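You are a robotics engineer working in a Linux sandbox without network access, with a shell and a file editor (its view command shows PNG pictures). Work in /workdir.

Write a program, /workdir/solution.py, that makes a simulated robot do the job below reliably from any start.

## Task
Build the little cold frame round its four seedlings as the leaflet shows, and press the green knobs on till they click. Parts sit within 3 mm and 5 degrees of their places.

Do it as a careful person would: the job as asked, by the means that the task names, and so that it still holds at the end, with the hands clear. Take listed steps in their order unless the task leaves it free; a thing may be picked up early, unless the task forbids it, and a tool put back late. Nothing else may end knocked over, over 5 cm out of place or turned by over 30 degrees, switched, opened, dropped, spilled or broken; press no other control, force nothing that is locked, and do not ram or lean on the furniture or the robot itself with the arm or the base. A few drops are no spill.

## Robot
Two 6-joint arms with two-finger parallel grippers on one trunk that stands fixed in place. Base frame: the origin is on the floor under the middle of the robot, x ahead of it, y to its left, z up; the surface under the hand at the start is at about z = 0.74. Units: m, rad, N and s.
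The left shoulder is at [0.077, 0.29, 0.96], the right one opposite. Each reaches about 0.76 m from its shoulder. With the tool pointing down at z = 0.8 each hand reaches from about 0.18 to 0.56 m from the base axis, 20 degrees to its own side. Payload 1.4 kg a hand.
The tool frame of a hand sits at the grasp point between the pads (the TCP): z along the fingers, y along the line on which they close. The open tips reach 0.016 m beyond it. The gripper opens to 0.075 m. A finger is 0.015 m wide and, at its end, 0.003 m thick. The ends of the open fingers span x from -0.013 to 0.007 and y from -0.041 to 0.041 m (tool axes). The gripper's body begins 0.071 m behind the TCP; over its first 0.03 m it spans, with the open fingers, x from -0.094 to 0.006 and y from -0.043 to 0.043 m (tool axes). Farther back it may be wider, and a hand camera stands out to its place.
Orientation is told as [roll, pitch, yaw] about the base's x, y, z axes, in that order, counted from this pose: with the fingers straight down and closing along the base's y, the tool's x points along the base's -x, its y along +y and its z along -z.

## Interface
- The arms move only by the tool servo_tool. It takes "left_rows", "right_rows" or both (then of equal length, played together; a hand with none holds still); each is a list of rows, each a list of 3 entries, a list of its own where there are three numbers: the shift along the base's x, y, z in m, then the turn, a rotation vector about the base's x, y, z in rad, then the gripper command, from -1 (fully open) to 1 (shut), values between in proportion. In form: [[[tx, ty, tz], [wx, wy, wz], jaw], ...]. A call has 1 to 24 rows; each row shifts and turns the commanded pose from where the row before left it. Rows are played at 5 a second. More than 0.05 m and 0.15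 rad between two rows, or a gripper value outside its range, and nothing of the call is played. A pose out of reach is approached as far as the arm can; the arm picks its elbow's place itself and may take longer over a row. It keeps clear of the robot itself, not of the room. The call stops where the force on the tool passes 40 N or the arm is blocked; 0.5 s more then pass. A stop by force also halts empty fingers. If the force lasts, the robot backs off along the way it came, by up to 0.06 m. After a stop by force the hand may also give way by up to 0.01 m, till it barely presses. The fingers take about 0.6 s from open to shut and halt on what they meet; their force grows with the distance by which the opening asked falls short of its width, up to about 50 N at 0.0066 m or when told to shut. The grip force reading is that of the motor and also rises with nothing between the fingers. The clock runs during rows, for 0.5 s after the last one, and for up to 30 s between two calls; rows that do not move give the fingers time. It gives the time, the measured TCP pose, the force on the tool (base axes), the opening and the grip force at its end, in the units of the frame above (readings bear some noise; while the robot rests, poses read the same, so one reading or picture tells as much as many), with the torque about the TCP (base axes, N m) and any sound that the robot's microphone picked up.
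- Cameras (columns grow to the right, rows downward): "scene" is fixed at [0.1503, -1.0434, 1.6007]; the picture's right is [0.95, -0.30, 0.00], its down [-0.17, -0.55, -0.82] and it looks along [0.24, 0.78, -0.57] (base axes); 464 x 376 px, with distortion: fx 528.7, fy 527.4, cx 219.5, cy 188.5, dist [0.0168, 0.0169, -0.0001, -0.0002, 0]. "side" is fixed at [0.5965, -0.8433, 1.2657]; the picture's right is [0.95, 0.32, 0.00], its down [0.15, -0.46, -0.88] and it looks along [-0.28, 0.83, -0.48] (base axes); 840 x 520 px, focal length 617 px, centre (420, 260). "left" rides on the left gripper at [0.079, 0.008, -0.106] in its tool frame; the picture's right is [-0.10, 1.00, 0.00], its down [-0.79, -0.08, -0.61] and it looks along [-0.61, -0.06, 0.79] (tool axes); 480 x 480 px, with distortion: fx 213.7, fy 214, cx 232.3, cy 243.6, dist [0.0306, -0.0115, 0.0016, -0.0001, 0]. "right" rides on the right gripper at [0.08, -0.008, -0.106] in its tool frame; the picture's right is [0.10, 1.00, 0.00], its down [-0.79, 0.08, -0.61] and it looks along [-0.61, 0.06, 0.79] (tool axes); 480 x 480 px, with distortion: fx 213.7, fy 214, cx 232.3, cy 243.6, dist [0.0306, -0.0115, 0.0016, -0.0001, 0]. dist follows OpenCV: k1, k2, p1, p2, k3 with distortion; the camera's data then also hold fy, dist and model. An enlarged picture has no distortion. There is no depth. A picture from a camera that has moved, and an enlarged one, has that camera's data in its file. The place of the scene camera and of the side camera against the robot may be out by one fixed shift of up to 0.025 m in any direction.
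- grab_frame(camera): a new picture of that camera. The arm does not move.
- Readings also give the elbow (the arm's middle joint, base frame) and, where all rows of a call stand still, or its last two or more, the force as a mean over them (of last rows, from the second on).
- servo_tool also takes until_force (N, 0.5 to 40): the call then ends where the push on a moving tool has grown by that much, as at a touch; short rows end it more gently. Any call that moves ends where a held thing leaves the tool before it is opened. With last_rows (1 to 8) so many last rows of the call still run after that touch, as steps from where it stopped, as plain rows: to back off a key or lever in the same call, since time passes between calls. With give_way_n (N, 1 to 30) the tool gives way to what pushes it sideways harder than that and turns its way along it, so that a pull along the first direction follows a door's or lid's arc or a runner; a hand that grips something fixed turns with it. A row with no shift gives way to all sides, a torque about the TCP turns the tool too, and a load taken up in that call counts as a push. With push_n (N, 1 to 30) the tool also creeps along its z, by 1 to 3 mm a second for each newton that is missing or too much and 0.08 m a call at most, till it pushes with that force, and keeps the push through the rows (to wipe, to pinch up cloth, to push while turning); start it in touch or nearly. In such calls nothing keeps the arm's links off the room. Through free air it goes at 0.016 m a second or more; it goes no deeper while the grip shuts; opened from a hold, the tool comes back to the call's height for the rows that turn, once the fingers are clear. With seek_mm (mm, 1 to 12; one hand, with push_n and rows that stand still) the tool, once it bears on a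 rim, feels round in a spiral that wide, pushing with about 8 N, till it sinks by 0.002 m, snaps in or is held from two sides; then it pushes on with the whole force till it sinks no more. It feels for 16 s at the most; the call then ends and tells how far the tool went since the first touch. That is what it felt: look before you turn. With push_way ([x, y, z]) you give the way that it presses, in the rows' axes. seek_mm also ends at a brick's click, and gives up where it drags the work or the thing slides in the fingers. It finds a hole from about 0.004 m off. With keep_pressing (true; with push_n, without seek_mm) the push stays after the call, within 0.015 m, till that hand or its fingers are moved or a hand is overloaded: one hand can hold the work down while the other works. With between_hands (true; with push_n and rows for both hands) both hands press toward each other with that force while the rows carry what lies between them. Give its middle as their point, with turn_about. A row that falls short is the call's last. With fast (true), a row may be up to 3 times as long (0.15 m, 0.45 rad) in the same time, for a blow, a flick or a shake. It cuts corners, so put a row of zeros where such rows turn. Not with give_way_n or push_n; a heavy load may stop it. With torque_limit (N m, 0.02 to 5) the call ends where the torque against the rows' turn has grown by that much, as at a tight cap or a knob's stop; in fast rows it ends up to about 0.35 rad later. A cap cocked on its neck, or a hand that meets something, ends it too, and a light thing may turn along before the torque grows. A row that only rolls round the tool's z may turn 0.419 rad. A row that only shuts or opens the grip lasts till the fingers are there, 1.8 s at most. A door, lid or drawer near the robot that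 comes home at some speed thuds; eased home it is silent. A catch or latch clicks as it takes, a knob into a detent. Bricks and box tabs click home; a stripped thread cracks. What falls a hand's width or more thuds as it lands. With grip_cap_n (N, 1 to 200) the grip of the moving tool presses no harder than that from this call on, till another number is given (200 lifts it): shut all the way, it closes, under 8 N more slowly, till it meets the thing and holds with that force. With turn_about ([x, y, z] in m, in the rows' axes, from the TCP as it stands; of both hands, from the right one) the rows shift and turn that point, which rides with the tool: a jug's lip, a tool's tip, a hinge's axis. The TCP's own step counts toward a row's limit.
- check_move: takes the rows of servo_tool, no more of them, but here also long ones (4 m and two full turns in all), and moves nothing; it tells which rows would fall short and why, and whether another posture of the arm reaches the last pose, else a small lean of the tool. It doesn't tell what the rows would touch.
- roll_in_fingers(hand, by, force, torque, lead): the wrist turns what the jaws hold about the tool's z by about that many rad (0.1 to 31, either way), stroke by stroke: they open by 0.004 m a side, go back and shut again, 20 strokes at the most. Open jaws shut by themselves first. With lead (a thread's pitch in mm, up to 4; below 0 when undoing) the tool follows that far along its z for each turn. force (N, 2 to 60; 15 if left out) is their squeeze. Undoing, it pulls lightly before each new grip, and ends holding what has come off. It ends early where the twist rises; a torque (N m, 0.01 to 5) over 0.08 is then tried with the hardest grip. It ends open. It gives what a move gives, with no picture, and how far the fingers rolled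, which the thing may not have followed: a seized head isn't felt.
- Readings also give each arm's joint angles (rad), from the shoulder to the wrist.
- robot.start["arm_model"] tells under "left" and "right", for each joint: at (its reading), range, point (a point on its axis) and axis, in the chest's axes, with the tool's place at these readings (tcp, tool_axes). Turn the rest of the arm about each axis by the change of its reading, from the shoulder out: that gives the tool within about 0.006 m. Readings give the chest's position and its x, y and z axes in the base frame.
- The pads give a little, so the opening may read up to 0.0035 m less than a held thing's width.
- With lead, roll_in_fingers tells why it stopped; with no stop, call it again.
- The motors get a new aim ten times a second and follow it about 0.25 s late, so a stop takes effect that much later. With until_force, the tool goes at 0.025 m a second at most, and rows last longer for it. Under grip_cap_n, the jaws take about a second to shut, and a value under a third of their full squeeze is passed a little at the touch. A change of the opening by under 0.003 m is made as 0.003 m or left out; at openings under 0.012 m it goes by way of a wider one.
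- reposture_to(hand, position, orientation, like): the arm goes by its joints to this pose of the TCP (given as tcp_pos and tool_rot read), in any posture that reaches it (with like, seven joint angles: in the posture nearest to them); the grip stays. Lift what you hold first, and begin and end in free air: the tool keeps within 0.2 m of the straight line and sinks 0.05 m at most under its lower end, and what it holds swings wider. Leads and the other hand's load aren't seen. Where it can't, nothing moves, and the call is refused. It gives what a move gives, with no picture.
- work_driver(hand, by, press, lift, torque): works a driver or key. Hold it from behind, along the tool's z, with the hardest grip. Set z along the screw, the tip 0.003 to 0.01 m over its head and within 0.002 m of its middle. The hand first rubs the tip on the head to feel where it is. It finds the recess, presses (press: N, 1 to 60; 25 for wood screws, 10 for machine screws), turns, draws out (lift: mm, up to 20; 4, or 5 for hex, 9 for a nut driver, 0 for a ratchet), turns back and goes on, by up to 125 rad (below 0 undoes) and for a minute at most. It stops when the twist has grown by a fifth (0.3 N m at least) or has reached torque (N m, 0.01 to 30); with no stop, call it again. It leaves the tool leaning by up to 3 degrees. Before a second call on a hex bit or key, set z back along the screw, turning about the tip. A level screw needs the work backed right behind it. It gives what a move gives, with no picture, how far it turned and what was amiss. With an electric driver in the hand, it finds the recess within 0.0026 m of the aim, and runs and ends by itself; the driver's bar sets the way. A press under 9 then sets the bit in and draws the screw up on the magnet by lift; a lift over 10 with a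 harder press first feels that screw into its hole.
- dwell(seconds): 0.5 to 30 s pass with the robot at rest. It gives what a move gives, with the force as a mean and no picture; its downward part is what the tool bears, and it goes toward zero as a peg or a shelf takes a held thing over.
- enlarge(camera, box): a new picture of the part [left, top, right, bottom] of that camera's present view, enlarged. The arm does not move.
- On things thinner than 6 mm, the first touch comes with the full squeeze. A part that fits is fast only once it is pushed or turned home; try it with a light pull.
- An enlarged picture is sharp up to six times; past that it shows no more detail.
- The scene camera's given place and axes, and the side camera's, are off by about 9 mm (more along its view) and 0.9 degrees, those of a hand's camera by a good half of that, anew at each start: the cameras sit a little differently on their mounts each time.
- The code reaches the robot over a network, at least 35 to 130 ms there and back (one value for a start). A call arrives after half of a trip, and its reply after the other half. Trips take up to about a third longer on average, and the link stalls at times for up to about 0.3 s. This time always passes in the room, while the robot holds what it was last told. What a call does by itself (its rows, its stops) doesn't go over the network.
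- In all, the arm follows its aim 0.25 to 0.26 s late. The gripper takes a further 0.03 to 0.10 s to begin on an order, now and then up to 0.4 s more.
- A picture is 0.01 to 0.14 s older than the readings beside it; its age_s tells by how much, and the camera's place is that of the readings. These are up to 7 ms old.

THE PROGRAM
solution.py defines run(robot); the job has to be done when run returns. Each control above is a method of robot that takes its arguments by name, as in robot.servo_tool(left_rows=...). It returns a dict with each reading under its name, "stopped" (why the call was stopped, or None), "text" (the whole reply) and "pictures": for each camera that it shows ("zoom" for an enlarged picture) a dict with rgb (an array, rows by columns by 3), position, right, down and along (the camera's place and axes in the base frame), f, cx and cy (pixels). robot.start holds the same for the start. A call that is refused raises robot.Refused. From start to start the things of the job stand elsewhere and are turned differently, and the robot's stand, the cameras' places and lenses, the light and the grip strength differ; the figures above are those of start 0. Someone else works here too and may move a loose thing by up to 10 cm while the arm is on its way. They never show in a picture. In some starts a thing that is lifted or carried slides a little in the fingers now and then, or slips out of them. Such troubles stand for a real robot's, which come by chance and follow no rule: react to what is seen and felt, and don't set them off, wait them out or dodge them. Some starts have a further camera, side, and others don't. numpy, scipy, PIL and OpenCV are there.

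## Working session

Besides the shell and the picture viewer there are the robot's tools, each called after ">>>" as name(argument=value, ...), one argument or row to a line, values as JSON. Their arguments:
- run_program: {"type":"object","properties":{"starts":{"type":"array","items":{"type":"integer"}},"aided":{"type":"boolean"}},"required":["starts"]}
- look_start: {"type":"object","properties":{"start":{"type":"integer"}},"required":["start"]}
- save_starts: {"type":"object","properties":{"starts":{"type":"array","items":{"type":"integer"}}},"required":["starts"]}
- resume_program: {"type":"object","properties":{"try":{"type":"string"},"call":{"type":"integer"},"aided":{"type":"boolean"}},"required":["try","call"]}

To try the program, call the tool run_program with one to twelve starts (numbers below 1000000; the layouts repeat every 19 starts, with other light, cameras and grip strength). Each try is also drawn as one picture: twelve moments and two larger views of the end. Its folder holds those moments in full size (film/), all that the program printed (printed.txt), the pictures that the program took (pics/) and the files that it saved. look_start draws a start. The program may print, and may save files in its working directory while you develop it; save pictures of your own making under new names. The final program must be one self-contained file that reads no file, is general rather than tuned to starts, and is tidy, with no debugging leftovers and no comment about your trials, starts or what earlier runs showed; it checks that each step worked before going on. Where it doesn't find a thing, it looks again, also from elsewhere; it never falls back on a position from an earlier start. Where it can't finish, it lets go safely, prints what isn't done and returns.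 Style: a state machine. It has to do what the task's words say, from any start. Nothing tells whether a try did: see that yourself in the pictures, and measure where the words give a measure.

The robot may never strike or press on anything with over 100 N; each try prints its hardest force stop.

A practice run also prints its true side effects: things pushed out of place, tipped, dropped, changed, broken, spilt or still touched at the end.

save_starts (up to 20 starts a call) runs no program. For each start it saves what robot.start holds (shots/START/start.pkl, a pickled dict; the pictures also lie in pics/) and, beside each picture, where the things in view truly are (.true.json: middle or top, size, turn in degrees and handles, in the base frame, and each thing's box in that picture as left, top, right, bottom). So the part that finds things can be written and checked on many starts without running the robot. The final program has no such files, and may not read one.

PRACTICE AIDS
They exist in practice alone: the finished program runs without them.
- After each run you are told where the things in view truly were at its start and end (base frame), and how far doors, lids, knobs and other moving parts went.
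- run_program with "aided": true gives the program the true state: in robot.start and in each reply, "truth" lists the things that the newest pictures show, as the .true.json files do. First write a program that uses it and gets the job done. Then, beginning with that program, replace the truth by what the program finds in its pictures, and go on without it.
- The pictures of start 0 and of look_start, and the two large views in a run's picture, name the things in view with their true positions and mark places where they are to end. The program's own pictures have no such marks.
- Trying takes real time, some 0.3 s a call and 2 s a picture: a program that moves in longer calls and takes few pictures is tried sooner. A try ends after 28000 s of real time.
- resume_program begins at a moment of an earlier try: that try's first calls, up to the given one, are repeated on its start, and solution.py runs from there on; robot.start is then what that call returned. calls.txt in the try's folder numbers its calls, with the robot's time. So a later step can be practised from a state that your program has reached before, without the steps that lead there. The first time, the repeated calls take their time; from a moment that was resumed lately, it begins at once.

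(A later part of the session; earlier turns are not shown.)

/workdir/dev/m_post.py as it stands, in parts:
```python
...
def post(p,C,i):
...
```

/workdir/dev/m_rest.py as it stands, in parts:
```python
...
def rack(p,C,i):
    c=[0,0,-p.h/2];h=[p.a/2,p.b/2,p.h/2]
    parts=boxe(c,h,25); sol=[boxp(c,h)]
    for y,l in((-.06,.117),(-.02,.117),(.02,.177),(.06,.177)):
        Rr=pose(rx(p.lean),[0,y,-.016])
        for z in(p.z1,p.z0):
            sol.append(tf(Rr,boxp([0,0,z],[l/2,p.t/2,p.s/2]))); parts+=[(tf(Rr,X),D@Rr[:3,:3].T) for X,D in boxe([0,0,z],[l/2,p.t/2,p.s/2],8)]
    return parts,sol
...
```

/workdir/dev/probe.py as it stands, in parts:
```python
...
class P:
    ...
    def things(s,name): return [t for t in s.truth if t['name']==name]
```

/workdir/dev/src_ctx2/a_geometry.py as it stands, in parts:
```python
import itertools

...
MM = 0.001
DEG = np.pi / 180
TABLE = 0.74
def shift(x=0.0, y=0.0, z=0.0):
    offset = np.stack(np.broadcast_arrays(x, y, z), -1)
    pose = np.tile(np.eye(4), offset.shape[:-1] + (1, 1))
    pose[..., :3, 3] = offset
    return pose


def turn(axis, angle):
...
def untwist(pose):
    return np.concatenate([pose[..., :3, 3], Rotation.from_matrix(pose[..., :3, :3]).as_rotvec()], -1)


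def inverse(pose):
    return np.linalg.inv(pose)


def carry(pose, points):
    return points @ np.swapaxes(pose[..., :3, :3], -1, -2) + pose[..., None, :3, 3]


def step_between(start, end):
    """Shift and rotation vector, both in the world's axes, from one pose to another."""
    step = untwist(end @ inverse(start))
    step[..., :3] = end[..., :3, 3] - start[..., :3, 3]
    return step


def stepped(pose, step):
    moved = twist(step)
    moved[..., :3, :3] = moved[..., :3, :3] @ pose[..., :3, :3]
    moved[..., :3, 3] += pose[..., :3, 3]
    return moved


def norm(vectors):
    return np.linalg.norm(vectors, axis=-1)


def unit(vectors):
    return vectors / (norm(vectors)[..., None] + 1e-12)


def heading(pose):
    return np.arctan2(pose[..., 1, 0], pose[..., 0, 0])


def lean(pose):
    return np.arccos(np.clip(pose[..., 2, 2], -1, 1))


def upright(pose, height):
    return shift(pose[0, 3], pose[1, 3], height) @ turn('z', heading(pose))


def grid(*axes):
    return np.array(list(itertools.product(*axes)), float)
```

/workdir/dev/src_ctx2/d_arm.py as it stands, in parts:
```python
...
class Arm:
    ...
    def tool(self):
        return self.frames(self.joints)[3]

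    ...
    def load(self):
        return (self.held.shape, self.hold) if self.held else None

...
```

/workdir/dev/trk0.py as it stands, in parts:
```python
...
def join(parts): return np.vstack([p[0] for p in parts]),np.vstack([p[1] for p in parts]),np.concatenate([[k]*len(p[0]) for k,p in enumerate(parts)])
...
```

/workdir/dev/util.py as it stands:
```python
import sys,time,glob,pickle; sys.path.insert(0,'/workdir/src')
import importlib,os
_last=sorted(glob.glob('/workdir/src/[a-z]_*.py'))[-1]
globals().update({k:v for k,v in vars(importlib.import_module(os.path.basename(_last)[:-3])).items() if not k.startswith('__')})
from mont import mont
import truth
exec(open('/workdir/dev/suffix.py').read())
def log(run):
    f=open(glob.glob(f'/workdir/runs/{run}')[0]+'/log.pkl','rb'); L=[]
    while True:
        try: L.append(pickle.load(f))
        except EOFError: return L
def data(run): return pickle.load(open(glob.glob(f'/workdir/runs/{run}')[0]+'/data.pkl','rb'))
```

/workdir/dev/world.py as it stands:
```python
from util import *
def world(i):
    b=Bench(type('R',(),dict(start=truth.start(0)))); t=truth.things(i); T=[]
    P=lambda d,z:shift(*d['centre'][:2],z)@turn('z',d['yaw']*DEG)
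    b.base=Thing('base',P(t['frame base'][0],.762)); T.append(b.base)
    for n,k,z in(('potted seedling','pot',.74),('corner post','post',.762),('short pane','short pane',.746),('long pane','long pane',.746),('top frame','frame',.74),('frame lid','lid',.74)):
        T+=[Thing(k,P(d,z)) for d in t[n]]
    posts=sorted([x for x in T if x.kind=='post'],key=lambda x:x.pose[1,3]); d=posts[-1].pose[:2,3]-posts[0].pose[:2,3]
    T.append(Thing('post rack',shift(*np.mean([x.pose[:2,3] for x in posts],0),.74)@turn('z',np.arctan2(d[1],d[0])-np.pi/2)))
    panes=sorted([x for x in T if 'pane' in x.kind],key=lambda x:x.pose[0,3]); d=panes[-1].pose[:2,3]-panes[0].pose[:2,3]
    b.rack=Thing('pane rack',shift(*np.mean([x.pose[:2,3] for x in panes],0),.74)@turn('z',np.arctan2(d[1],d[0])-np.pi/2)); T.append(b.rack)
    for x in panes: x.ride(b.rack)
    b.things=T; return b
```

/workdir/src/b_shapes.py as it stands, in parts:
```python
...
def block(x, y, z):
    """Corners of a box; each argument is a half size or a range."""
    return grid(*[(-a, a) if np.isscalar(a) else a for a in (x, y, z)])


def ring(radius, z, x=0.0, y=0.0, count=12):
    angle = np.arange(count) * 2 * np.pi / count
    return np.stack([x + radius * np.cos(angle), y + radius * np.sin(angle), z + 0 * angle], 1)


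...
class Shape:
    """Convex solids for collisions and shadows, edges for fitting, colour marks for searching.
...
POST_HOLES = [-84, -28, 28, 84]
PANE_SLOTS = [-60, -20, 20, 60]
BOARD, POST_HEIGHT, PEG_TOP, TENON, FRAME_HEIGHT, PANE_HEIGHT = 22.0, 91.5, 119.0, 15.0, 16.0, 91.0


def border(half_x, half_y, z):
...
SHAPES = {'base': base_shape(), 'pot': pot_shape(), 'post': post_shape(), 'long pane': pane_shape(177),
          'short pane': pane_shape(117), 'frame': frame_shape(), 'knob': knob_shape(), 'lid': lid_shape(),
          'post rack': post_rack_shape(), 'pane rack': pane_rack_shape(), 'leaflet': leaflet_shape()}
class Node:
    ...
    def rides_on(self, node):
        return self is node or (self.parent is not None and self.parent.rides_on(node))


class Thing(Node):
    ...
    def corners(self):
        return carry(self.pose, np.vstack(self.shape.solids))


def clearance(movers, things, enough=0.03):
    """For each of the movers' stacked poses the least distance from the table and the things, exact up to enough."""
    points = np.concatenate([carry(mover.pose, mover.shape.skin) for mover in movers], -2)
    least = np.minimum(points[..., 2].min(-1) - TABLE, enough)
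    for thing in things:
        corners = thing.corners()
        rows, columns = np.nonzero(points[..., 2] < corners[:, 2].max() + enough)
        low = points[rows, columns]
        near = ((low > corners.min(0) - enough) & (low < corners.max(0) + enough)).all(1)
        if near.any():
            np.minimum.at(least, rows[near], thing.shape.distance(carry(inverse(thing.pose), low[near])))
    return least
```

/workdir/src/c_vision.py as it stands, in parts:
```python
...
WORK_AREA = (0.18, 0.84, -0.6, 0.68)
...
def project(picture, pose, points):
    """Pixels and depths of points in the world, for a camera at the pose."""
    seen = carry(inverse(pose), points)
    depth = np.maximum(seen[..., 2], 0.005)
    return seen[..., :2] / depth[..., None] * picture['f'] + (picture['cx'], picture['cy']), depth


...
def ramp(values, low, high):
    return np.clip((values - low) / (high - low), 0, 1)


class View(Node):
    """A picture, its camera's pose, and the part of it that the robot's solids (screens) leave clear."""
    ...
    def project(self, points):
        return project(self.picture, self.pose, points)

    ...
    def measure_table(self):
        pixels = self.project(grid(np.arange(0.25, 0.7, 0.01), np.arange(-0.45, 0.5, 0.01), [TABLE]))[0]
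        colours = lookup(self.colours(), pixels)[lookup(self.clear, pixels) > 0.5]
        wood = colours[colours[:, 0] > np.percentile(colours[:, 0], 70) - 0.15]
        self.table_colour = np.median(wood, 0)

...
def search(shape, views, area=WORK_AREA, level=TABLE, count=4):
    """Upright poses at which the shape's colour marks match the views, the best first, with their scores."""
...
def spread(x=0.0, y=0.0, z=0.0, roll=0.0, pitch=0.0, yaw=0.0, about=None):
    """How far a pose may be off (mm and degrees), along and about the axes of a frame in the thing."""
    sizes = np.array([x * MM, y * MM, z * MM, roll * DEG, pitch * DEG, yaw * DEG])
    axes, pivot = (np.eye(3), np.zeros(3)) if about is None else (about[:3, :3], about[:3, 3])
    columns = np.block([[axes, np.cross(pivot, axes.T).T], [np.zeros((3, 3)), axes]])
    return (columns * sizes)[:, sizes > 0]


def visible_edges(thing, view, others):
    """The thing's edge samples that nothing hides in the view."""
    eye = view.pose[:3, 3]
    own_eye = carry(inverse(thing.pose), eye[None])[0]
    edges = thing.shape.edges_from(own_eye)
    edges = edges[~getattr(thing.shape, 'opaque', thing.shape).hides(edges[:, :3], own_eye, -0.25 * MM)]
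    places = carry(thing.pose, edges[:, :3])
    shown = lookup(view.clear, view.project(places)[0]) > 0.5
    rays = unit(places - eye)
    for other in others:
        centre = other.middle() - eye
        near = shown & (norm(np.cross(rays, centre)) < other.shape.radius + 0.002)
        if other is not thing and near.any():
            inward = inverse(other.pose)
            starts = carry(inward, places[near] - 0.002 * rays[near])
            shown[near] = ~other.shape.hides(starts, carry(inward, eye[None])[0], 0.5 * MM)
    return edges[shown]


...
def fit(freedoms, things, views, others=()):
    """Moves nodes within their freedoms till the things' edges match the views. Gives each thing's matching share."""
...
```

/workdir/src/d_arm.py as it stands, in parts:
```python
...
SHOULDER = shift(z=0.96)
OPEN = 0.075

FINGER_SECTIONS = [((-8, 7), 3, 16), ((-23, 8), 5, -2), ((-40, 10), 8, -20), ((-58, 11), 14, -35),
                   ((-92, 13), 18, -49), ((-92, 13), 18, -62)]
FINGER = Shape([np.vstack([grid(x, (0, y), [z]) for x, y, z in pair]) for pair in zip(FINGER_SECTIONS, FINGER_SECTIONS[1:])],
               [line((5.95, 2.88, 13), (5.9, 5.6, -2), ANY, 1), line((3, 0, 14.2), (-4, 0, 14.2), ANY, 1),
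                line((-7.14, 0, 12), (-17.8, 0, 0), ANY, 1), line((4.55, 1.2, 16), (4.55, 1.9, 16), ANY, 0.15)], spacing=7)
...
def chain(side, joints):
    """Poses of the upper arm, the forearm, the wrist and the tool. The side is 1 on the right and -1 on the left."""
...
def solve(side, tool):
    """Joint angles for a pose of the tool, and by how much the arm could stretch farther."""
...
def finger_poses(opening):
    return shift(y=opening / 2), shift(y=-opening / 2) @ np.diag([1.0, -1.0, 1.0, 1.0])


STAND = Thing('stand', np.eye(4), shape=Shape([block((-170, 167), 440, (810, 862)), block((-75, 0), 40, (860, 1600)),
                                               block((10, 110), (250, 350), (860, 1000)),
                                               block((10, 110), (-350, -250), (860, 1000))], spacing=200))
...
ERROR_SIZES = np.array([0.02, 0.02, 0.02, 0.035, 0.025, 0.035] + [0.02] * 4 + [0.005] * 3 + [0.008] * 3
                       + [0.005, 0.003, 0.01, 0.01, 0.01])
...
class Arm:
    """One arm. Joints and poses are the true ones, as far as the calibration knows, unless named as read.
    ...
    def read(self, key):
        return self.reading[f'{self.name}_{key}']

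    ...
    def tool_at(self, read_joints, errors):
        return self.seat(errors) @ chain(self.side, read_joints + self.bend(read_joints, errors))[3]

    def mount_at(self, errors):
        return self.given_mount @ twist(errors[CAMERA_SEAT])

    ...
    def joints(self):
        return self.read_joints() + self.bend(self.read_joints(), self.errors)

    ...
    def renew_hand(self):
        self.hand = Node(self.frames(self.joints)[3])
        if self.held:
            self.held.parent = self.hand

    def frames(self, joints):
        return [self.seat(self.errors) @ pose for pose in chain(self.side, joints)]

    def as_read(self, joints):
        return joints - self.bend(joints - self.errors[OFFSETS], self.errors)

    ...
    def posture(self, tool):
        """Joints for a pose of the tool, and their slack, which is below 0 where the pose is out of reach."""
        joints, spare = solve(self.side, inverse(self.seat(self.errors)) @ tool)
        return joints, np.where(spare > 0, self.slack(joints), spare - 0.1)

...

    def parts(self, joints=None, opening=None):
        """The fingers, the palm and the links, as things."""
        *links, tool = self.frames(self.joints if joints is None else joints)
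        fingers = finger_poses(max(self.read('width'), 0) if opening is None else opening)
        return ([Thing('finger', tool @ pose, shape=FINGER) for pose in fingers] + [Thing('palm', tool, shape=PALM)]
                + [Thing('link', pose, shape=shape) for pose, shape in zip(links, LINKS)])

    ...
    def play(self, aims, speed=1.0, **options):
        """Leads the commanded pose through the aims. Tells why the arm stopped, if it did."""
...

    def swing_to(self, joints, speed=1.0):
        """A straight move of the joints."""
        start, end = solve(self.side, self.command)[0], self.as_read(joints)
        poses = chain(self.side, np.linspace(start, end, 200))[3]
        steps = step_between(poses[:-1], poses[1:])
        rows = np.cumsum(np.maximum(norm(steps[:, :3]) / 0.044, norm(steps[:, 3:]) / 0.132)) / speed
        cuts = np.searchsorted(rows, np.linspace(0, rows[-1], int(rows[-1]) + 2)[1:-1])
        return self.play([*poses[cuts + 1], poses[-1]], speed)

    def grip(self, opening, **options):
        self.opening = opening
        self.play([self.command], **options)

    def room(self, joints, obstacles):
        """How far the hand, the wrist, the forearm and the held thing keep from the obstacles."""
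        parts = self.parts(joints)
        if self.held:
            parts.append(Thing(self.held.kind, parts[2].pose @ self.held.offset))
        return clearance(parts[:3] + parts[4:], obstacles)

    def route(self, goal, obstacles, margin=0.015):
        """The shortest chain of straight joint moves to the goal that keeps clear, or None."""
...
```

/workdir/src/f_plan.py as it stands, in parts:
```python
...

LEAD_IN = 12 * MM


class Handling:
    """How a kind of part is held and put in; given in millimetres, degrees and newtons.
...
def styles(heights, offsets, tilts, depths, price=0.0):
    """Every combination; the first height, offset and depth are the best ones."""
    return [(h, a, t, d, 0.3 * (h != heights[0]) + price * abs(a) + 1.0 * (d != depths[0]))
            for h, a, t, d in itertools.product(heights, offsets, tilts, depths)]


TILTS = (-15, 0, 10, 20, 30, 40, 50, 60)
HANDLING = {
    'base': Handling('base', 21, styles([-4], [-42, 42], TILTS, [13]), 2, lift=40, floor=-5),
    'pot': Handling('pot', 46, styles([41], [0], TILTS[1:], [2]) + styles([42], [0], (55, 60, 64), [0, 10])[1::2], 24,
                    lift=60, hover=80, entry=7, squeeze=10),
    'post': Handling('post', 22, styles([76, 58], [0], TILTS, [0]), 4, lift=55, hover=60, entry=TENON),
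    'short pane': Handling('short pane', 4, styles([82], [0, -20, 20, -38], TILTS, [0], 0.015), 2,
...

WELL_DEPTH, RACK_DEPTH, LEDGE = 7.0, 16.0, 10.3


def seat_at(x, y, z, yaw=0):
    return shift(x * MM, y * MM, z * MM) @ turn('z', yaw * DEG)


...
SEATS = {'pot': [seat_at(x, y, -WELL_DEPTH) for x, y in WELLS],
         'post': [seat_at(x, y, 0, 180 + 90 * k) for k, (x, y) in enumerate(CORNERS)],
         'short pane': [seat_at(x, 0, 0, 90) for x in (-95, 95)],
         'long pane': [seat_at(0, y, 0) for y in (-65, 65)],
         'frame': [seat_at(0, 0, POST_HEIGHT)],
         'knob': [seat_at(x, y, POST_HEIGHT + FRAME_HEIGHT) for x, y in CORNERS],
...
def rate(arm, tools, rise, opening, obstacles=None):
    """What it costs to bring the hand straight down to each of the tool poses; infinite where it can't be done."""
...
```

```bash
cd /workdir; cat > src/e_bench.py <<'E'
from d_arm import *

# ----------------------------------------------------------------------------
# The bench: both arms, the things on the table, and ways to look at them.
# ----------------------------------------------------------------------------

PARKED = np.array([-0.5, 0.0, 1.55, 1.4, np.pi / 2, -0.5])
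UNSEEN = Thing('unseen', np.eye(4), shape=Shape([
    block((170, 900), 800, (740, 890)),
    np.vstack([block((520, 900), 800, [740] * 2), block((670, 900), 800, [1000] * 2)])], spacing=400))
FINGER_TIPS = np.array([[0.004, OPEN / 2, 0.012], [0.004, -OPEN / 2, 0.012]])
HAND_DOUBT = spread(1.5, 1.5, 1.0, 0.3, 0.3, 0.3, about=shift(0.05, 0, -0.1))

# For each kind that stands on the table: how many there are, and the least score of a match.
STOCK = {'leaflet': (1, 0.6), 'base': (1, 0.6), 'frame': (1, 0.7), 'post rack': (1, 0.55), 'pane rack': (1, 0.5),
         'lid': (2, 0.72), 'pot': (4, 0.55), 'knob': (4, 0.3)}


class Trouble(Exception):
    """A step did not work."""


class Bench:
    def __init__(self, robot):
        self.arms = [Arm(robot, 'left'), Arm(robot, 'right')]
        self.things = [UNSEEN]
        self.base = None

    def all(self, kind):
        return [thing for thing in self.things if thing.kind == kind]

    def riders(self, node):
        return [thing for thing in self.things if thing.rides_on(node)]

    def other(self, arm):
        return self.arms[arm is self.arms[0]]

    def obstacles(self, arm):
        return [thing for thing in self.things if thing is not arm.held] + [STAND] + self.other(arm).parts()

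    # Getting about.

    def travel(self, arm, joints):
        legs = arm.route(joints, self.obstacles(arm))
        if legs is None and self.park(self.other(arm)):
            legs = arm.route(joints, self.obstacles(arm))
        if legs is None:
            raise Trouble(f'the {arm.name} arm finds no clear way')
        stop = arm.swing(legs)
        if stop:
            raise Trouble(f'the {arm.name} arm was stopped on its way: {stop}')

    def park(self, arm):
        """Takes the arm out of the way if it can. Tells whether it moved."""
        legs = abs(arm.joints - PARKED).max() > 0.15 and arm.route(PARKED, self.obstacles(arm))
        return bool(legs) and not arm.swing(legs)

    def make_way(self, arm, postures):
        if arm.room(postures, self.other(arm).parts(), table=False).min() < 0.03:
            self.park(self.other(arm))

    def tour(self, arm, postures):
        """Takes the arm to each of the postures, always to the nearest one next."""
        left = list(postures)
        while left:
            self.travel(arm, left.pop(int(np.argmin(norm(np.array(left) - arm.joints)))))
            yield

    # Looking.

    def look(self, arm, points=None, margin=12):
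        """A view from the arm's camera, enlarged to the points."""
        parts = arm.parts()[:3] + self.other(arm).parts()
        screens = [carry(part.pose, solid) for part in parts for solid in part.shape.solids[:2 if part is parts[2] else None]]
        view = View(arm.snap(points, margin), arm.mount, arm.hand, screens, arm.table_colour)
        if points is None and arm.table_colour is None:
            view.measure_table()
            arm.table_colour = view.table_colour
        return view

    def first_clear(self, arm, postures, costs, points=None):
        """The cheapest of the postures in which the arm has room, and from which the other arm leaves the points in view."""
        order = np.argsort(costs)[:np.isfinite(costs).sum()]
        screens = [] if points is None else self.other(arm).parts()[2:]
        for first in range(0, min(len(order), 1500), 20):
            batch = order[first:first + 20]
            for k in batch[arm.room(postures[batch], self.obstacles(arm)) > 0.025]:
                eye = arm.cameras(postures[k])[:3, 3]
                if sum(screen.hides(points, eye).mean() for screen in screens) < 0.15:
                    return k
        raise Trouble(f'the {arm.name} arm finds no place to look from')

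    def cover(self, arm, points, count):
        """Postures that together show the points from near by, each from several places."""
        postures = arm.postures[arm.frames(arm.postures)[3][:, 2, 3] > 0.98]
        shown, distance = arm.in_sight(postures, points)
        eyes, chosen = arm.cameras(postures)[:, :3, 3], []
        steepness = (eyes[:, 2:] - points[:, 2]) / distance
        worth, need = shown * ramp(distance, 0.8, 0.5) * ramp(steepness, 0.45, 0.8), np.ones(len(points))
        for _ in range(count):
            fresh = np.all([norm(eyes - eyes[k]) > 0.1 for k in chosen], axis=0)
            chosen.append(self.first_clear(arm, postures, -(worth @ need) * fresh))
            need *= 1 - 0.6 * worth[chosen[-1]]
        return postures[chosen]

    def watch(self, arm, points, elevation=50 * DEG, across=None):
        """Takes the arm to where it sees the points well, obliquely to the direction across."""
        postures = np.vstack([arm.joints, arm.postures])
        shown, distance = arm.in_sight(postures, points)
        sights = unit(arm.cameras(postures)[:, :3, 3] - points.mean(0))
        costs = 20 * (1 - shown.mean(1)) + distance.mean(1).clip(0.22, None) / 0.08 + 0.3 * norm(postures - arm.joints)
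        costs += ((np.arcsin(sights[:, 2]) - elevation) / (15 * DEG)) ** 2
        if across is not None:
            costs += 4 * (abs(unit(sights[:, :2]) @ unit(across[:2])) - 0.4) ** 2
        costs[0] -= 1.0
        best = self.first_clear(arm, postures, costs, points)
        if best:
            self.travel(arm, postures[best])

    def nearer_arm(self, point):
        return self.arms[int(point[1] < 0)]

    # Calibration.

    def sight_fingers(self, arm):
        """Where the tips of the open fingers are in the camera's frame."""
        arm.grip(OPEN)
        view = View(arm.snap(carry(arm.hand.pose, block((-10, 7), 42, (-15, 16)) * MM), 12), arm.mount, arm.hand)
        fingers = [Thing('finger', pose, arm.hand, FINGER) for pose in finger_poses(OPEN)]
        for size in (1.0, 0.3):
            shares = fit({view: size * spread(3, 3, 3, 0.5, 0.5, 0.5)}, fingers, [view])
        return carry(inverse(view.offset), FINGER_TIPS) if shares.min() > 0.5 else None

    def sight_base(self, view):
        """The base's pose as a view from an arm that is not yet calibrated has it, or None."""
        found = search(SHAPES['base'], [view], level=TABLE + BOARD * MM, count=1)[0][0]
        for yaw in (0, 90, 12, -12, 45, -45):
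            base = Thing('base', found @ turn('z', yaw * DEG))
            ray = unit((inverse(base.pose) @ view.pose)[:3, 3])
            if fit({base: np.c_[spread(8, 8, 8, 3, 3, 4), np.r_[0.03 * ray, 0, 0, 0]]}, [base], [view]) > 0.75:
                fit({base: spread(5, 5, 5, 2, 2, 2)}, [base], [view])
                return base.pose
        return None

    def varied_postures(self, arm, count):
        """Postures that show the whole base and differ as much as they can."""
        shown, distance = arm.in_sight(arm.postures, self.base.corners())
        steep = arm.cameras(arm.postures)[:, 2, 3] - TABLE > 0.55 * distance.mean(1)
        postures = arm.postures[shown.all(1) & steep & (distance.mean(1) < 0.5)]
        apart, chosen = norm(postures - postures.mean(0)), []
        for _ in range(count):
            chosen.append(postures[self.first_clear(arm, postures, -apart)])
            apart = np.min([norm((postures - joints) * (2, 2, 2, 2, 2, 0.7)) for joints in chosen], axis=0)
        return chosen

    def calibrate(self, sightings, tips):
        """Finds the arms' errors and the base's place. Gives the misfit of each sighting.

        sightings: (arm, read joints, the base in the camera); tips: for each arm, its finger tips in the camera.
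        """
        def unpack(values):
            errors = dict(zip(self.arms, values[3:].reshape(2, -1) * ERROR_SIZES))
            return shift(*values[:2], TABLE + BOARD * MM) @ turn('z', values[2]), errors

        def misfits(values):
            base, errors = unpack(values)
            poses = [arm.tool_at(joints, errors[arm]) @ arm.mount_at(errors[arm]) @ seen for arm, joints, seen in sightings]
            of_base = untwist(inverse(base) @ np.array(poses)) / ([0.8 * MM] * 3 + [0.15 * DEG] * 3)
            of_tips = [(carry(arm.mount_at(errors[arm]), seen) - FINGER_TIPS) / (0.2 * MM) for arm, seen in tips.items()]
            return np.r_[of_base.ravel(), np.ravel(of_tips), values[3:]]

        start = np.r_[self.base.pose[:2, 3], heading(self.base.pose), np.ravel([arm.errors / ERROR_SIZES for arm in self.arms])]
        solution = least_squares(misfits, start, loss='soft_l1', f_scale=2.5, x_scale='jac')
        self.base.offset, errors = unpack(solution.x)
        for arm in self.arms:
            arm.errors = errors[arm]
            arm.renew_hand()
        return norm(solution.fun[:6 * len(sightings)].reshape(-1, 6))

    # Finding things.

    def spot(self, kind, views, area=WORK_AREA):
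        """Adds the things of the kind that the views show and that are missing from the known ones."""
        count, least = STOCK[kind]
        for pose, score in search(SHAPES[kind], views, area, TABLE + BOARD * MM * (kind == 'base'), count + 2):
            known = self.all(kind)
            if score > least and len(known) < count and all(norm((pose - thing.pose)[:2, 3]) > 0.025 for thing in known):
                thing = Thing(kind, pose)
                fit({thing: spread(4, 4, yaw=4 * bool(thing.shape.symmetry))}, [thing], views, self.things)
                self.things.append(thing)

    def face_post(self, post, views):
        """Turns the post so that its grooves are where the views show them. Gives the share that matches."""
        trials = [Thing('post', post.offset @ turn('z', k * 90 * DEG), post.parent) for k in range(4)]
        others = [thing for thing in self.things if thing is not post]
        shares = [fit({trial: spread(2, 2, 0.7, 0.3, 0.3, 2)}, [trial], views, others)[0] for trial in trials]
        post.offset = trials[np.argmax(shares)].offset
        return max(shares)

    def fill_rack(self, rack):
        """Looks at a rack from near by and adds the parts that stand in it."""
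        if rack.kind == 'post rack':
            parts = [Thing('post', shift(0, y * MM, BOARD * MM), rack) for y in POST_HOLES]
        else:
            parts = [Thing('long pane' if y > 0 else 'short pane', shift(0, y * MM, SLOT_FLOOR * MM), rack) for y in PANE_SLOTS]
        self.things += parts
        points = np.vstack([part.corners() for part in parts + [rack]])
        arm = self.nearer_arm(points.mean(0))
        self.watch(arm, points[::max(1, len(points) // 30)], 60 * DEG)
        view = self.look(arm, points)
        fit({rack: spread(4, 4, 1, yaw=3)}, [rack], [view], self.things)
        for part in parts:
            if part.kind == 'post':
                share = self.face_post(part, [view])
            else:
                share = fit({part: spread(3, 1, 0.5, 2, 0.2, 0.7)}, [part], [view], self.things)[0]
            if share < 0.25:
                self.things.remove(part)
E
python - <<'E'
p='/workdir/src/d_arm.py'; s=open(p).read()
s=s.replace('''    def swing_to(self, joints, speed=1.0):
        """A straight move of the joints."""
        start, end = solve(self.side, self.command)[0], self.as_read(joints)
        poses = chain(self.side, np.linspace(start, end, 200))[3]
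        steps = step_between(poses[:-1], poses[1:])
        rows = np.cumsum(np.maximum(norm(steps[:, :3]) / 0.044, norm(steps[:, 3:]) / 0.132)) / speed
        cuts = np.searchsorted(rows, np.linspace(0, rows[-1], int(rows[-1]) + 2)[1:-1])
        return self.play([*poses[cuts + 1], poses[-1]], speed)
''','''    def swing(self, legs):
        """Straight moves of the joints from posture to posture."""
        stations = [solve(self.side, self.command)[0], *self.as_read(np.array(legs))]
        aims = []
        for start, end in zip(stations, stations[1:]):
            poses = chain(self.side, np.linspace(start, end, 200))[3]
            steps = step_between(poses[:-1], poses[1:])
            rows = np.cumsum(np.maximum(norm(steps[:, :3]) / 0.044, norm(steps[:, 3:]) / 0.132))
            cuts = np.searchsorted(rows, np.linspace(0, rows[-1], int(rows[-1]) + 2)[1:-1])
            aims += [*poses[cuts + 1], poses[-1], poses[-1]]
        return self.play(aims[:-1])

    def approach(self, command, rise, **options):
        """Comes down on the commanded pose along a run-up that takes up the slack of every joint the same way each time."""
        high = shift(z=rise) @ command
        start, end = solve(self.side, np.stack([shift(z=RUN_UP) @ high, command]))[0]
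        run_up = chain(self.side, start - np.where(end - start > -0.003, 1, -1) * TAKE_UP)[3]
        if self.command[2, 3] < high[2, 3] - 0.003:
            return self.play([shift(z=high[2, 3] - self.command[2, 3]) @ self.command, run_up, high, command], 0.6, **options)
        return self.play([run_up, high, command], 0.6, **options)

    def rise(self, height, **options):
        return self.play([shift(z=height) @ self.command], 0.5, **options)
''')
s=s.replace('''    def grip(self, opening''','''    def snap(self, points, margin):
        """A picture without distortion from the hand's camera, enlarged to the points and a margin in pixels."""
        low, high = np.zeros(2), np.full(2, float(self.size))
        if points is not None:
            pixels = project(self.lens, self.hand.pose @ self.mount, points)[0].clip(0, self.size)
            half = np.clip(np.ptp(pixels, axis=0).max() / 2 + margin, 50, self.size / 2)
            middle = np.clip((pixels.min(0) + pixels.max(0)) / 2, half, self.size - half)
            low, high = middle - half, middle + half
        return self.robot.enlarge(camera=self.name, box=[int(v) for v in (*low, *high)])['pictures']['zoom']

    def grip(self, opening''')
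s=s.replace('''    def parts(self''','''    def cameras(self, postures):
        return self.frames(postures)[3] @ self.mount

    def in_sight(self, postures, points):
        """For each posture and point: whether the camera has it clear of the fingers, and how far away it is."""
        cameras = self.cameras(postures)
        pixels = project(self.lens, cameras, points)[0] / self.size
        limit = np.clip(0.42 + 0.9 * (abs(pixels[..., 0] - 0.5) - 0.15), 0.42, 0.6)
        shown = (abs(pixels[..., 0] - 0.5) < 0.46) & (pixels[..., 1] > 0.04) & (pixels[..., 1] < limit)
        return shown, norm(points - cameras[:, None, :3, 3])

    def parts(self''')
s=s.replace("max(self.read('width'), 0) if opening is None","max(self.read('width'), self.opening) if opening is None")
s=s.replace("def room(self, joints, obstacles):","def room(self, joints, obstacles, table=True):").replace("return clearance(parts[:3] + parts[4:], obstacles)","return clearance(parts[:3] + parts[4:], obstacles, table)")
s=s.replace("OPEN = 0.075\n","OPEN = 0.075\nRUN_UP, TAKE_UP = 12 * MM, np.array([0.02, 0.008, 0.008, 0.012, 0.02, 0.025])\n")
open(p,'w').write(s)
p='/workdir/src/b_shapes.py'; s=open(p).read()
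s=s.replace('''        return carry(self.pose, np.vstack(self.shape.solids))
''','''        return carry(self.pose, np.vstack(self.shape.solids))

    def hides(self, points, eye):
        inward = inverse(self.pose)
        return self.shape.hides(carry(inward, points), carry(inward, eye[None])[0], 0.5 * MM)
''')
s=s.replace("def clearance(movers, things, enough=0.03):","def clearance(movers, things, table=True, enough=0.04):").replace("least = np.minimum(points[..., 2].min(-1) - TABLE, enough)","least = np.minimum(points[..., 2].min(-1) - TABLE * table, enough)")
s=s.replace("22.0, 91.5, 119.0, 15.0, 16.0, 91.0\n","22.0, 91.5, 119.0, 15.0, 16.0, 91.0\nWELL_DEPTH, SLOT_FLOOR, LEDGE = 7.0, 6.0, 10.3\n")
open(p,'w').write(s)
p='/workdir/src/c_vision.py'; s=open(p).read()
s=s.replace('''            inward = inverse(other.pose)
            starts = carry(inward, places[near] - 0.002 * rays[near])
            shown[near] = ~other.shape.hides(starts, carry(inward, eye[None])[0], 0.5 * MM)
''','''            shown[near] = ~other.hides(places[near] - 0.002 * rays[near], eye)
''')
open(p,'w').write(s)
p='/workdir/src/f_plan.py'; s=open(p).read()
s=s.replace("LEAD_IN = 12 * MM\n\n\n","").replace("WELL_DEPTH, RACK_DEPTH, LEDGE = 7.0, 16.0, 10.3\n\n","").replace("LEAD_IN","RUN_UP")
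open(p,'w').write(s)
E
ls view; cd dev; python - <<'E'
from mont import *
import glob
for r in ('002','003','005','007'):
    try:
        L=load(r); print(r,[(i,l['tag']) for i,l in enumerate(L) if 'leaf' in str(l['tag'])])
    except Exception as e: print(r,e)
E
ls ../runs/002_start5 ../runs/002_start5/pics | head -40
```

```text
a.png
b.png
c.png
002 [Errno 2] No such file or directory: '/workdir/runs/002_start5/log.pkl'
003 [Errno 2] No such file or directory: '/workdir/runs/003_start5/log.pkl'
005 []
007 []
../runs/002_start5:
pics

../runs/002_start5/pics:
000_left.json
000_left.png
000_right.json
000_right.png
000_scene.json
000_scene.png
000_side.json
000_side.png
```

```bash
cd /workdir; python - <<'E'
p='/workdir/src/f_plan.py'; s=open(p).read()
s=s.replace("styles([41], [0], TILTS[1:], [2]) + styles([42], [0], (55, 60, 64), [0, 10])[1::2], 24,","styles([41], [0], TILTS[1:], [2]) + [(42, -far, 61, 10, 1 + far / 3) for far in (0, 4, 8)], 24,")
s+='''

class Seat(Node):
    """A place for a part. The part comes down from hover and first meets it at entry; both are heights above it."""

    def __init__(self, offset, parent, hover, entry):
        super().__init__(offset, parent)
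        self.hover, self.entry, self.part = hover, entry, None


Move = collections.namedtuple('Move', 'arm thing grasp seat')
PICK_GAP, RELEASE_GAP = 8 * MM, 3 * MM
DETOUR = 15.0


def standing(pose):
    """The pose without the little lean that a part has in its holder."""
    return upright(pose, pose[2, 3]) if lean(pose) < 8 * DEG else pose


def cheapest_pairing(costs):
    """The least sum over the last two axes (parts and seats) when each part gets a seat of its own."""
    parts, seats = costs.shape[-2:]
    if parts > seats:
        return cheapest_pairing(np.swapaxes(costs, -1, -2))
    return np.min([costs[..., range(parts), order].sum(-1) for order in itertools.permutations(range(seats), parts)], axis=0)


class Planner(Bench):
    def __init__(self, robot):
        super().__init__(robot)
        self.seats, self.homes = {}, {}

    def lay_out_seats(self):
        self.seats = {kind: [Seat(offset, self.base, HANDLING[kind].hover, HANDLING[kind].entry) for offset in offsets]
                      for kind, offsets in SEATS.items()}

    def free_seats(self, kind):
        return [seat for seat in self.seats[kind] if seat.part is None]

    def loose(self, kind):
        return [thing for thing in self.all(kind) if all(seat.part is not thing for seat in self.seats[kind])]

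    def fixtures(self, without):
        return [thing for thing in self.things if thing is not without] + [STAND]

    def pick_costs(self, kind, poses, obstacles=None):
        """Costs by arm, style and bearing, on the last three axes."""
        handling = HANDLING[kind]
        tools = poses[..., None, None, :, :] @ handling.grasps
        costs = [rate(arm, tools, handling.lift, handling.width + 2 * PICK_GAP, obstacles) for arm in self.arms]
        return np.stack(costs, -3) + handling.costs

    def place_costs(self, kind, poses, hover, obstacles=None):
        """Costs by arm, style and bearing, with the part turned the best of the ways that look alike."""
        handling = HANDLING[kind]
        tools = poses[..., None, None, :, :] @ handling.grasps
        costs = np.stack([rate(arm, tools, hover, handling.width + 2 * RELEASE_GAP, obstacles) for arm in self.arms], -3)
        return np.min([np.roll(costs, k, -1) for k in handling.turns], axis=0)

    def taken(self, seat, thing):
        return any(other is not thing and norm((other.pose - seat.pose)[:3, 3]) < 0.025 for other in self.all(thing.kind))

    def move_of(self, thing, seat, costs):
        arm, style, bearing = np.unravel_index(costs.argmin(), costs.shape)
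        return Move(self.arms[arm], thing, HANDLING[thing.kind].grasps[style, bearing], seat)

    def stops(self, thing):
        """Places where the thing can be put down on its way."""
        handling = HANDLING[thing.kind]
        if thing.kind == 'post':
            holes = [(seat.offset, self.base) for seat in self.free_seats('post')]
            holes += [(seat_at(0, y, BOARD), rack) for rack in self.all('post rack') for y in POST_HOLES]
            stops = [Seat(offset @ turn('z', k * 90 * DEG), parent, handling.hover, handling.entry)
                     for offset, parent in holes for k in range(4)]
            return [stop for stop in stops if not self.taken(stop, thing)]
        if 'pane' in thing.kind:
            stops = [Seat(seat_at(0, y, SLOT_FLOOR), rack, handling.hover, (BOARD - SLOT_FLOOR) * MM)
                     for rack in self.all('pane rack') for y in PANE_SLOTS]
            panes = [pane for pane in self.all('short pane') + self.all('long pane') if pane is not thing]
            return [stop for stop in stops if all(norm((pane.pose - stop.pose)[:3, 3]) > 0.025 for pane in panes)]
        x, y, yaw = grid(np.arange(0.27, 0.6, 0.03), np.arange(-0.36, 0.45, 0.03), (0, np.pi / 2)[:1 + bool(thing.shape.symmetry)]).T
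        poses = shift(x, y, TABLE) @ turn('z', yaw)
        roomy = clearance([Thing(thing.kind, poses)], self.fixtures(thing), table=False) > 0.02
        return [Seat(pose, None, handling.lift, 0.0) for pose in poses[roomy]]

    def plan_relay(self, thing, picks, places):
        """A move to a stop from which another grasp or the other arm gets the thing to a seat."""
        stops = self.stops(thing)
        if not stops:
            return None
        poses, hover = np.array([stop.pose for stop in stops]), stops[0].hover

        def legs(chosen, obstacles):
            first = picks + self.place_costs(thing.kind, poses[chosen], hover, obstacles)
            second = self.pick_costs(thing.kind, poses[chosen], obstacles) + places
            return first, first.min((1, 2, 3)) + second.min((1, 2, 3))

        likely = np.argsort(legs(slice(None), None)[1])[:12]
        first, totals = legs(likely, self.fixtures(thing))
        best = totals.argmin()
        return self.move_of(thing, stops[likely[best]], first[best]) if np.isfinite(totals[best]) else None

    def plan_move(self, kind):
        """The move that leaves the rest of the step easiest: near parts and hard seats go first, relays before all."""
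        things, seats = self.loose(kind), self.free_seats(kind)
        picks = [self.pick_costs(kind, standing(thing.pose), self.fixtures(thing)) for thing in things]
        places = [self.place_costs(kind, seat.pose, seat.hover, [other for other in self.fixtures(None) if other not in things])
                  for seat in seats]
        direct = np.array([[(pick + place).min() for place in places] for pick in picks]).clip(None, DETOUR)
        options = []
        for (i, thing), (j, seat) in itertools.product(enumerate(things), enumerate(seats)):
            if np.isfinite(picks[i].min()) and not self.taken(seat, thing):
                rest = np.delete(np.delete(direct, i, 0), j, 1)
                total = direct[i, j] * 0.9 + (cheapest_pairing(rest) if rest.size else 0)
                options.append((total + 8 * thing.pose[0, 3] - 0.5 * min(places[j].min(), DETOUR), i, j))
        for _, i, j in sorted(options):
            if direct[i, j] < DETOUR:
                return self.move_of(things[i], seats[j], picks[i] + places[j])
            move = self.plan_relay(things[i], picks[i], places[j])
            if move:
                return move
        raise Trouble(f'no grasp gets a {kind} to its place')

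    def slides(self, thing):
        """Poses to which the base or the rack can be slid, not far from where it stood, and what each costs."""
        home = self.homes.setdefault(thing, thing.pose)
        places = np.vstack([[0, 0, 0], ring(0.015, 0, count=6), ring(0.03, 0), ring(0.043, 0)])
        poses = (shift(*places.T)[:, None] @ home @ turn('z', np.array([0, -9, 9, -17, 17, -25, 25]) * DEG)).reshape(-1, 4, 4)
        poses = np.concatenate([thing.pose[None], poses])
        steps = step_between(thing.pose, poses)
        group = self.riders(thing)
        others = [other for other in self.things if other not in group]
        room = np.min([clearance([Thing(part.kind, stepped(thing.pose, share * steps) @ inverse(thing.pose) @ part.pose)
                                  for part in group], others, table=False) for share in (0.5, 1.0)], axis=0)
        costs = 2 + norm(steps[:, :3]) / 0.03 + norm(steps[:, 3:]) / 0.4 + 0.4 * (0.005 - room).clip(0, None) / MM
        costs[0] = 0
        return poses, costs

    def plan_slide(self, kind):
        """A move that slides the empty base or the pane rack, if that brings parts or seats into easy reach."""
        rack, = self.all('pane rack')
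        base_is_empty = len(self.riders(self.base)) == 1
        if not base_is_empty and 'pane' not in kind:
            return None
        racks, efforts = self.slides(rack)
        bases, base_costs = self.slides(self.base) if base_is_empty else (self.base.pose[None], np.zeros(1))
        efforts = efforts + base_costs[:, None]
        for step in ('post', 'short pane', 'long pane', 'frame'):
            things, seats = self.loose(step), self.free_seats(step)
            if things and seats:
                sources = [racks @ thing.offset if thing.parent is rack else thing.pose[None] for thing in things]
                picks = self.pick_costs(step, np.stack(np.broadcast_arrays(*sources), 1))
                places = self.place_costs(step, bases[:, None] @ [seat.offset for seat in seats], seats[0].hover)
                pairs = np.array([(picks[:, :, None] + place).min((-1, -2, -3)) for place in places])
                efforts = efforts + cheapest_pairing(pairs.clip(None, DETOUR))
        to_base, to_rack = np.unravel_index(efforts.argmin(), efforts.shape)
        if base_is_empty and to_base:
            handles, goal = [self.base], bases[to_base] @ inverse(self.base.pose)
        elif 'pane' in kind and to_rack:
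            handles, goal = self.riders(rack)[1:], racks[to_rack] @ inverse(rack.pose)
        else:
            return None
        costs = [self.pick_costs(handle.kind, standing(handle.pose), self.fixtures(handle))
                 + self.pick_costs(handle.kind, goal @ standing(handle.pose)) for handle in handles]
        best = int(np.argmin([cost.min() for cost in costs]))
        if not np.isfinite(costs[best].min()):
            return None
        return self.move_of(handles[best], Seat(goal @ standing(handles[best].pose), None, None, None), costs[best])
'''
open(p,'w').write(s)
p='/workdir/src/a_geometry.py'; s=open(p).read()
s=s.replace("import itertools","import collections\nimport itertools")
s=s.replace("moved[..., :3, 3] += pose[..., :3, 3]","moved[..., :3, 3] += pose[..., :3, 3]")
open(p,'w').write(s)
E
cd dev; sed -i 's/b=Bench(/b=Planner(/; s/b.things=T; return b/b.things=[x for x in T if "rack" in x.kind]+[x for x in T if "rack" not in x.kind]; b.lay_out_seats(); return b/' world.py
cat > a2.py <<'E'
from world import *
import sys
for i in map(int,sys.argv[1:]):
    b=world(i); out=[]; t0=time.time()
    for kind in SEATS:
        if kind=='knob': continue
        out.append('| '+kind[:5])
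        for _ in range(9):
            if not b.free_seats(kind): break
            try:
                m=b.plan_slide(kind)
                if m:
                    t=m.thing if m.thing is b.base else b.rack; D=m.seat.pose@inverse(standing(m.thing.pose)); st=step_between(t.pose,D@t.pose)
                    out.append('[%s %.0f %.0f %.0f]'%(t.kind,st[0]*1e3,st[1]*1e3,st[5]/DEG)); t.offset=D@t.pose; continue
                m=b.plan_move(kind)
            except Trouble as e: out.append('FAIL'); break
            H=HANDLING[kind]; tool=standing(m.thing.pose)@m.grasp
            c=rate(m.arm,tool[None],H.lift,H.width+.016,b.fixtures(m.thing))[0]
            angles=np.array(H.turns)*2*np.pi/H.grasps.shape[1]; cs=rate(m.arm,m.seat.pose@turn('z',angles)@m.grasp,m.seat.hover,H.width+.006,b.fixtures(m.thing))
            final=m.seat in b.seats[kind]
            out.append('%s%s%.0f:%.1f/%.1f'%('' if final else 'RELAY',m.arm.name[0],180-lean(tool)/DEG,c,cs.min()))
            m.thing.parent,m.thing.offset=m.seat.parent,m.seat.offset
            if final: m.seat.part=m.thing
    print(i,' '.join(out),'%.0fs'%(time.time()-t0),flush=True)
E
export OMP_NUM_THREADS=1 OPENBLAS_NUM_THREADS=1; python a2.py 0 1 2 3 4 5 6 7 8 9 > /tmp/o1 2>&1 & python a2.py 10 11 12 13 14 15 16 17 18 > /tmp/o2 2>&1; wait; cat /tmp/o1 /tmp/o2
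```

```text
0 | pot r20:0.1/0.3 r20:0.3/0.2 r30:0.1/0.2 r50:0.3/1.7 | post l30:0.4/0.2 r30:0.1/0.2 r30:0.1/0.3 r10:0.3/0.2 | short [pane rack -15 -0 -25] l30:0.1/0.7 l20:0.2/0.2 | long  l20:0.3/0.2 l30:0.9/0.3 | frame l20:0.9/0.2 | lid l20:0.2/0.1 r20:0.2/0.3 12s
1 | pot l40:0.2/0.1 r20:0.1/0.3 r40:0.1/1.4 r40:0.6/0.3 | post r50:0.1/1.7 l40:0.4/1.1 r40:0.1/0.2 r20:0.4/0.2 | short l20:0.1/0.4 l20:0.2/0.2 | long  l40:1.9/2.3 l20:0.3/0.5 | frame l20:1.0/0.1 | lid l20:0.2/0.2 l20:0.1/0.1 12s
2 | pot r20:0.1/0.1 r10:0.1/0.3 r20:0.5/0.1 r40:0.3/0.4 | post r40:0.5/0.2 r10:0.3/0.3 r20:0.3/0.1 r20:0.2/0.2 | short l30:0.1/0.5 l20:0.1/0.2 | long  l20:0.2/0.7 l10:0.3/0.3 | frame l0:2.1/0.4 | lid r20:0.2/0.2 r20:0.2/0.1 12s
3 | pot [base 0 0 9] l20:0.2/0.1 l20:0.4/0.2 l30:0.2/0.1 r40:0.1/0.2 | post l40:0.5/0.1 l40:0.4/0.1 l20:0.4/0.2 r30:0.3/0.3 | short [pane rack -0 0 -17] l20:0.2/0.2 l20:0.2/0.1 | long  l30:0.2/1.4 l30:0.6/0.3 | frame l20:0.9/0.1 | lid l20:0.1/0.2 l20:0.1/0.1 14s
4 | pot [base -37 22 17] r20:0.1/0.1 r20:0.1/0.1 r40:0.1/0.2 r30:0.3/0.4 | post r40:0.5/0.3 r10:1.3/0.1 r30:0.1/0.2 r20:0.2/0.3 | short [pane rack 0 0 17] l20:0.1/0.3 FAIL | long  l30:0.3/0.2 FAIL | frame l30:1.0/0.3 | lid r30:0.1/0.2 r20:0.1/0.2 14s
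5 | pot r20:0.1/0.2 r20:0.1/0.4 r20:0.3/0.1 r30:0.2/0.5 | post r20:1.7/0.1 r20:1.1/0.4 r40:0.1/0.3 r20:1.0/0.2 | short l50:1.0/1.9 l20:0.2/0.2 | long  l20:0.2/0.6 FAIL | frame l20:1.0/0.3 | lid r20:0.1/0.2 r20:0.1/0.3 11s
6 | pot r0:1.3/0.2 r20:0.1/0.1 l30:0.2/0.1 r10:0.1/0.2 | post r40:0.1/0.2 r30:0.2/0.1 r20:0.4/0.1 r20:0.3/0.3 | short l40:0.3/1.2 l20:0.2/0.2 | long  l30:0.2/0.2 l20:0.4/0.5 | frame l0:2.1/1.4 | lid r10:1.4/0.2 r20:0.1/0.2 12s
7 | pot l40:0.8/0.1 r20:0.1/0.1 r20:0.1/0.1 r40:0.4/1.0 | post r40:0.5/0.3 r20:0.3/0.1 r10:0.3/0.2 r20:0.2/0.2 | short l20:0.1/0.5 l20:0.2/0.2 | long  l20:0.2/0.6 l10:0.5/0.3 | frame l0:0.9/0.3 | lid r20:0.2/0.2 r30:0.1/0.2 11s
8 | pot l40:0.4/0.1 r30:0.1/0.2 l30:0.2/0.1 r40:0.2/0.9 | post r20:0.2/0.3 l40:1.6/2.4 r50:0.1/2.1 l40:0.2/0.2 | short l20:0.2/0.2 l20:0.2/0.1 | long  RELAYl50:1.4/0.1 l40:0.1/1.9 l30:0.3/0.3 | frame l20:0.9/0.1 | lid l20:0.1/0.1 l30:0.2/0.1 11s
9 | pot r30:0.1/0.5 r30:0.1/0.2 l40:0.3/0.1 r60:1.6/0.2 | post r50:0.1/1.7 RELAYr30:0.3/0.2 l10:0.2/0.3 r20:0.5/0.2 r50:0.2/0.3 | short [pane rack 0 0 -17] l20:0.1/0.4 l20:0.2/0.2 | long  RELAYl15:1.1/0.5 l40:0.6/2.1 l20:0.4/0.5 | frame l20:0.9/0.1 | lid l30:0.2/0.1 l20:0.1/0.1 12s
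10 | pot [base -8 -13 9] l30:0.3/0.1 r30:0.1/0.5 r40:0.1/0.3 r30:0.1/0.2 | post r50:0.2/1.7 RELAYr40:0.6/0.1 l10:0.2/0.2 r40:0.7/0.1 l40:0.3/0.2 | short [pane rack 0 0 -25] l20:0.2/0.3 l20:0.3/0.2 | long  l40:1.1/1.7 l20:0.6/0.3 | frame l20:0.9/0.1 | lid l20:0.3/0.1 l30:0.2/0.1 16s
11 | pot r20:0.2/0.3 r30:0.1/0.3 l20:0.2/0.1 r60:1.4/0.4 | post l40:0.9/0.1 r40:0.1/0.4 r30:0.1/0.5 r20:0.4/0.2 | short l30:0.1/0.9 l20:0.2/0.2 | long  RELAYl50:2.2/0.2 l10:0.2/0.2 l20:0.4/0.2 | frame l20:0.9/0.2 | lid l20:0.2/0.1 r30:0.1/0.3 12s
12 | pot r20:0.1/0.2 r20:0.1/0.2 r30:0.1/0.2 l50:1.1/0.2 | post r20:0.4/0.1 r30:0.2/0.4 RELAYr40:0.6/0.2 l30:0.1/0.2 r30:0.4/0.2 | short [pane rack -15 0 -25] l20:0.2/0.2 FAIL | long  l20:0.3/0.2 l30:1.2/0.2 | frame l20:0.9/0.2 | lid l30:0.2/0.2 r20:0.1/0.2 12s
13 | pot [base -37 -21 25] r20:0.1/0.2 r30:0.1/0.2 r20:0.1/0.2 l40:0.2/0.3 | post r30:1.0/1.2 RELAYr40:0.6/0.1 l40:0.1/0.3 r50:0.1/0.2 r30:0.3/0.3 | short [pane rack -15 -26 25] l20:0.2/0.2 FAIL | long  RELAYl50:1.9/0.2 l20:0.2/0.5 l30:0.5/0.2 | frame l20:0.9/0.2 | lid l20:0.2/0.1 r30:0.1/0.2 15s
14 | pot l40:0.2/0.1 r30:0.1/0.3 l30:0.3/0.6 r50:1.4/0.5 | post l50:0.4/0.1 l50:0.2/0.1 l30:0.6/0.5 r30:0.3/0.2 | short [pane rack -0 0 -17] l20:0.2/0.2 l20:0.2/0.2 | long  l40:0.6/1.8 l20:0.3/0.3 | frame l20:0.9/0.1 | lid l20:0.2/0.2 l20:0.1/0.1 12s
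15 | pot r40:0.1/0.2 r30:0.1/0.2 l40:0.2/0.1 FAIL | post r50:0.2/1.8 l50:0.8/1.4 r20:0.3/0.2 r50:0.2/0.8 | short [pane rack -15 0 -25] l20:0.2/0.3 l20:0.2/0.1 | long  l20:0.3/0.2 l30:0.7/0.5 | frame l20:0.9/0.1 | lid l20:0.2/0.1 l20:0.1/0.1 13s
16 | pot r20:0.2/0.3 r20:0.1/0.2 r30:0.1/0.7 r20:0.1/0.1 | post r50:0.1/1.7 r30:0.1/0.3 r30:0.2/0.2 r20:0.3/0.1 | short l40:0.4/2.4 l20:0.2/0.2 | long  l30:0.3/0.2 l20:0.5/0.5 | frame l10:1.0/0.3 | lid r30:0.1/0.2 r20:0.2/0.2 13s
17 | pot [base -43 0 25] r20:0.1/0.3 r20:0.1/0.2 r30:0.1/1.1 l50:0.3/0.3 | post r30:1.0/2.3 RELAYr40:0.6/0.1 l40:0.1/0.2 r50:0.1/0.3 r30:0.3/0.3 | short [pane rack 0 0 25] l50:1.0/2.1 l20:0.3/0.2 | long  l30:0.2/0.2 l30:0.5/0.1 | frame l20:0.9/0.2 | lid r30:0.2/0.2 r40:0.5/0.2 14s
18 | pot l40:0.2/0.1 l30:0.3/0.1 r30:0.1/0.2 r50:0.2/1.5 | post l50:0.8/0.1 r50:0.2/0.2 r50:0.1/2.1 r20:0.3/0.3 | short [pane rack 0 0 -17] l20:0.1/0.4 l20:0.2/0.2 | long  l20:0.3/0.5 l30:0.6/0.3 | frame l20:0.9/0.1 | lid l20:0.1/0.1 r40:0.1/0.2 11s
```

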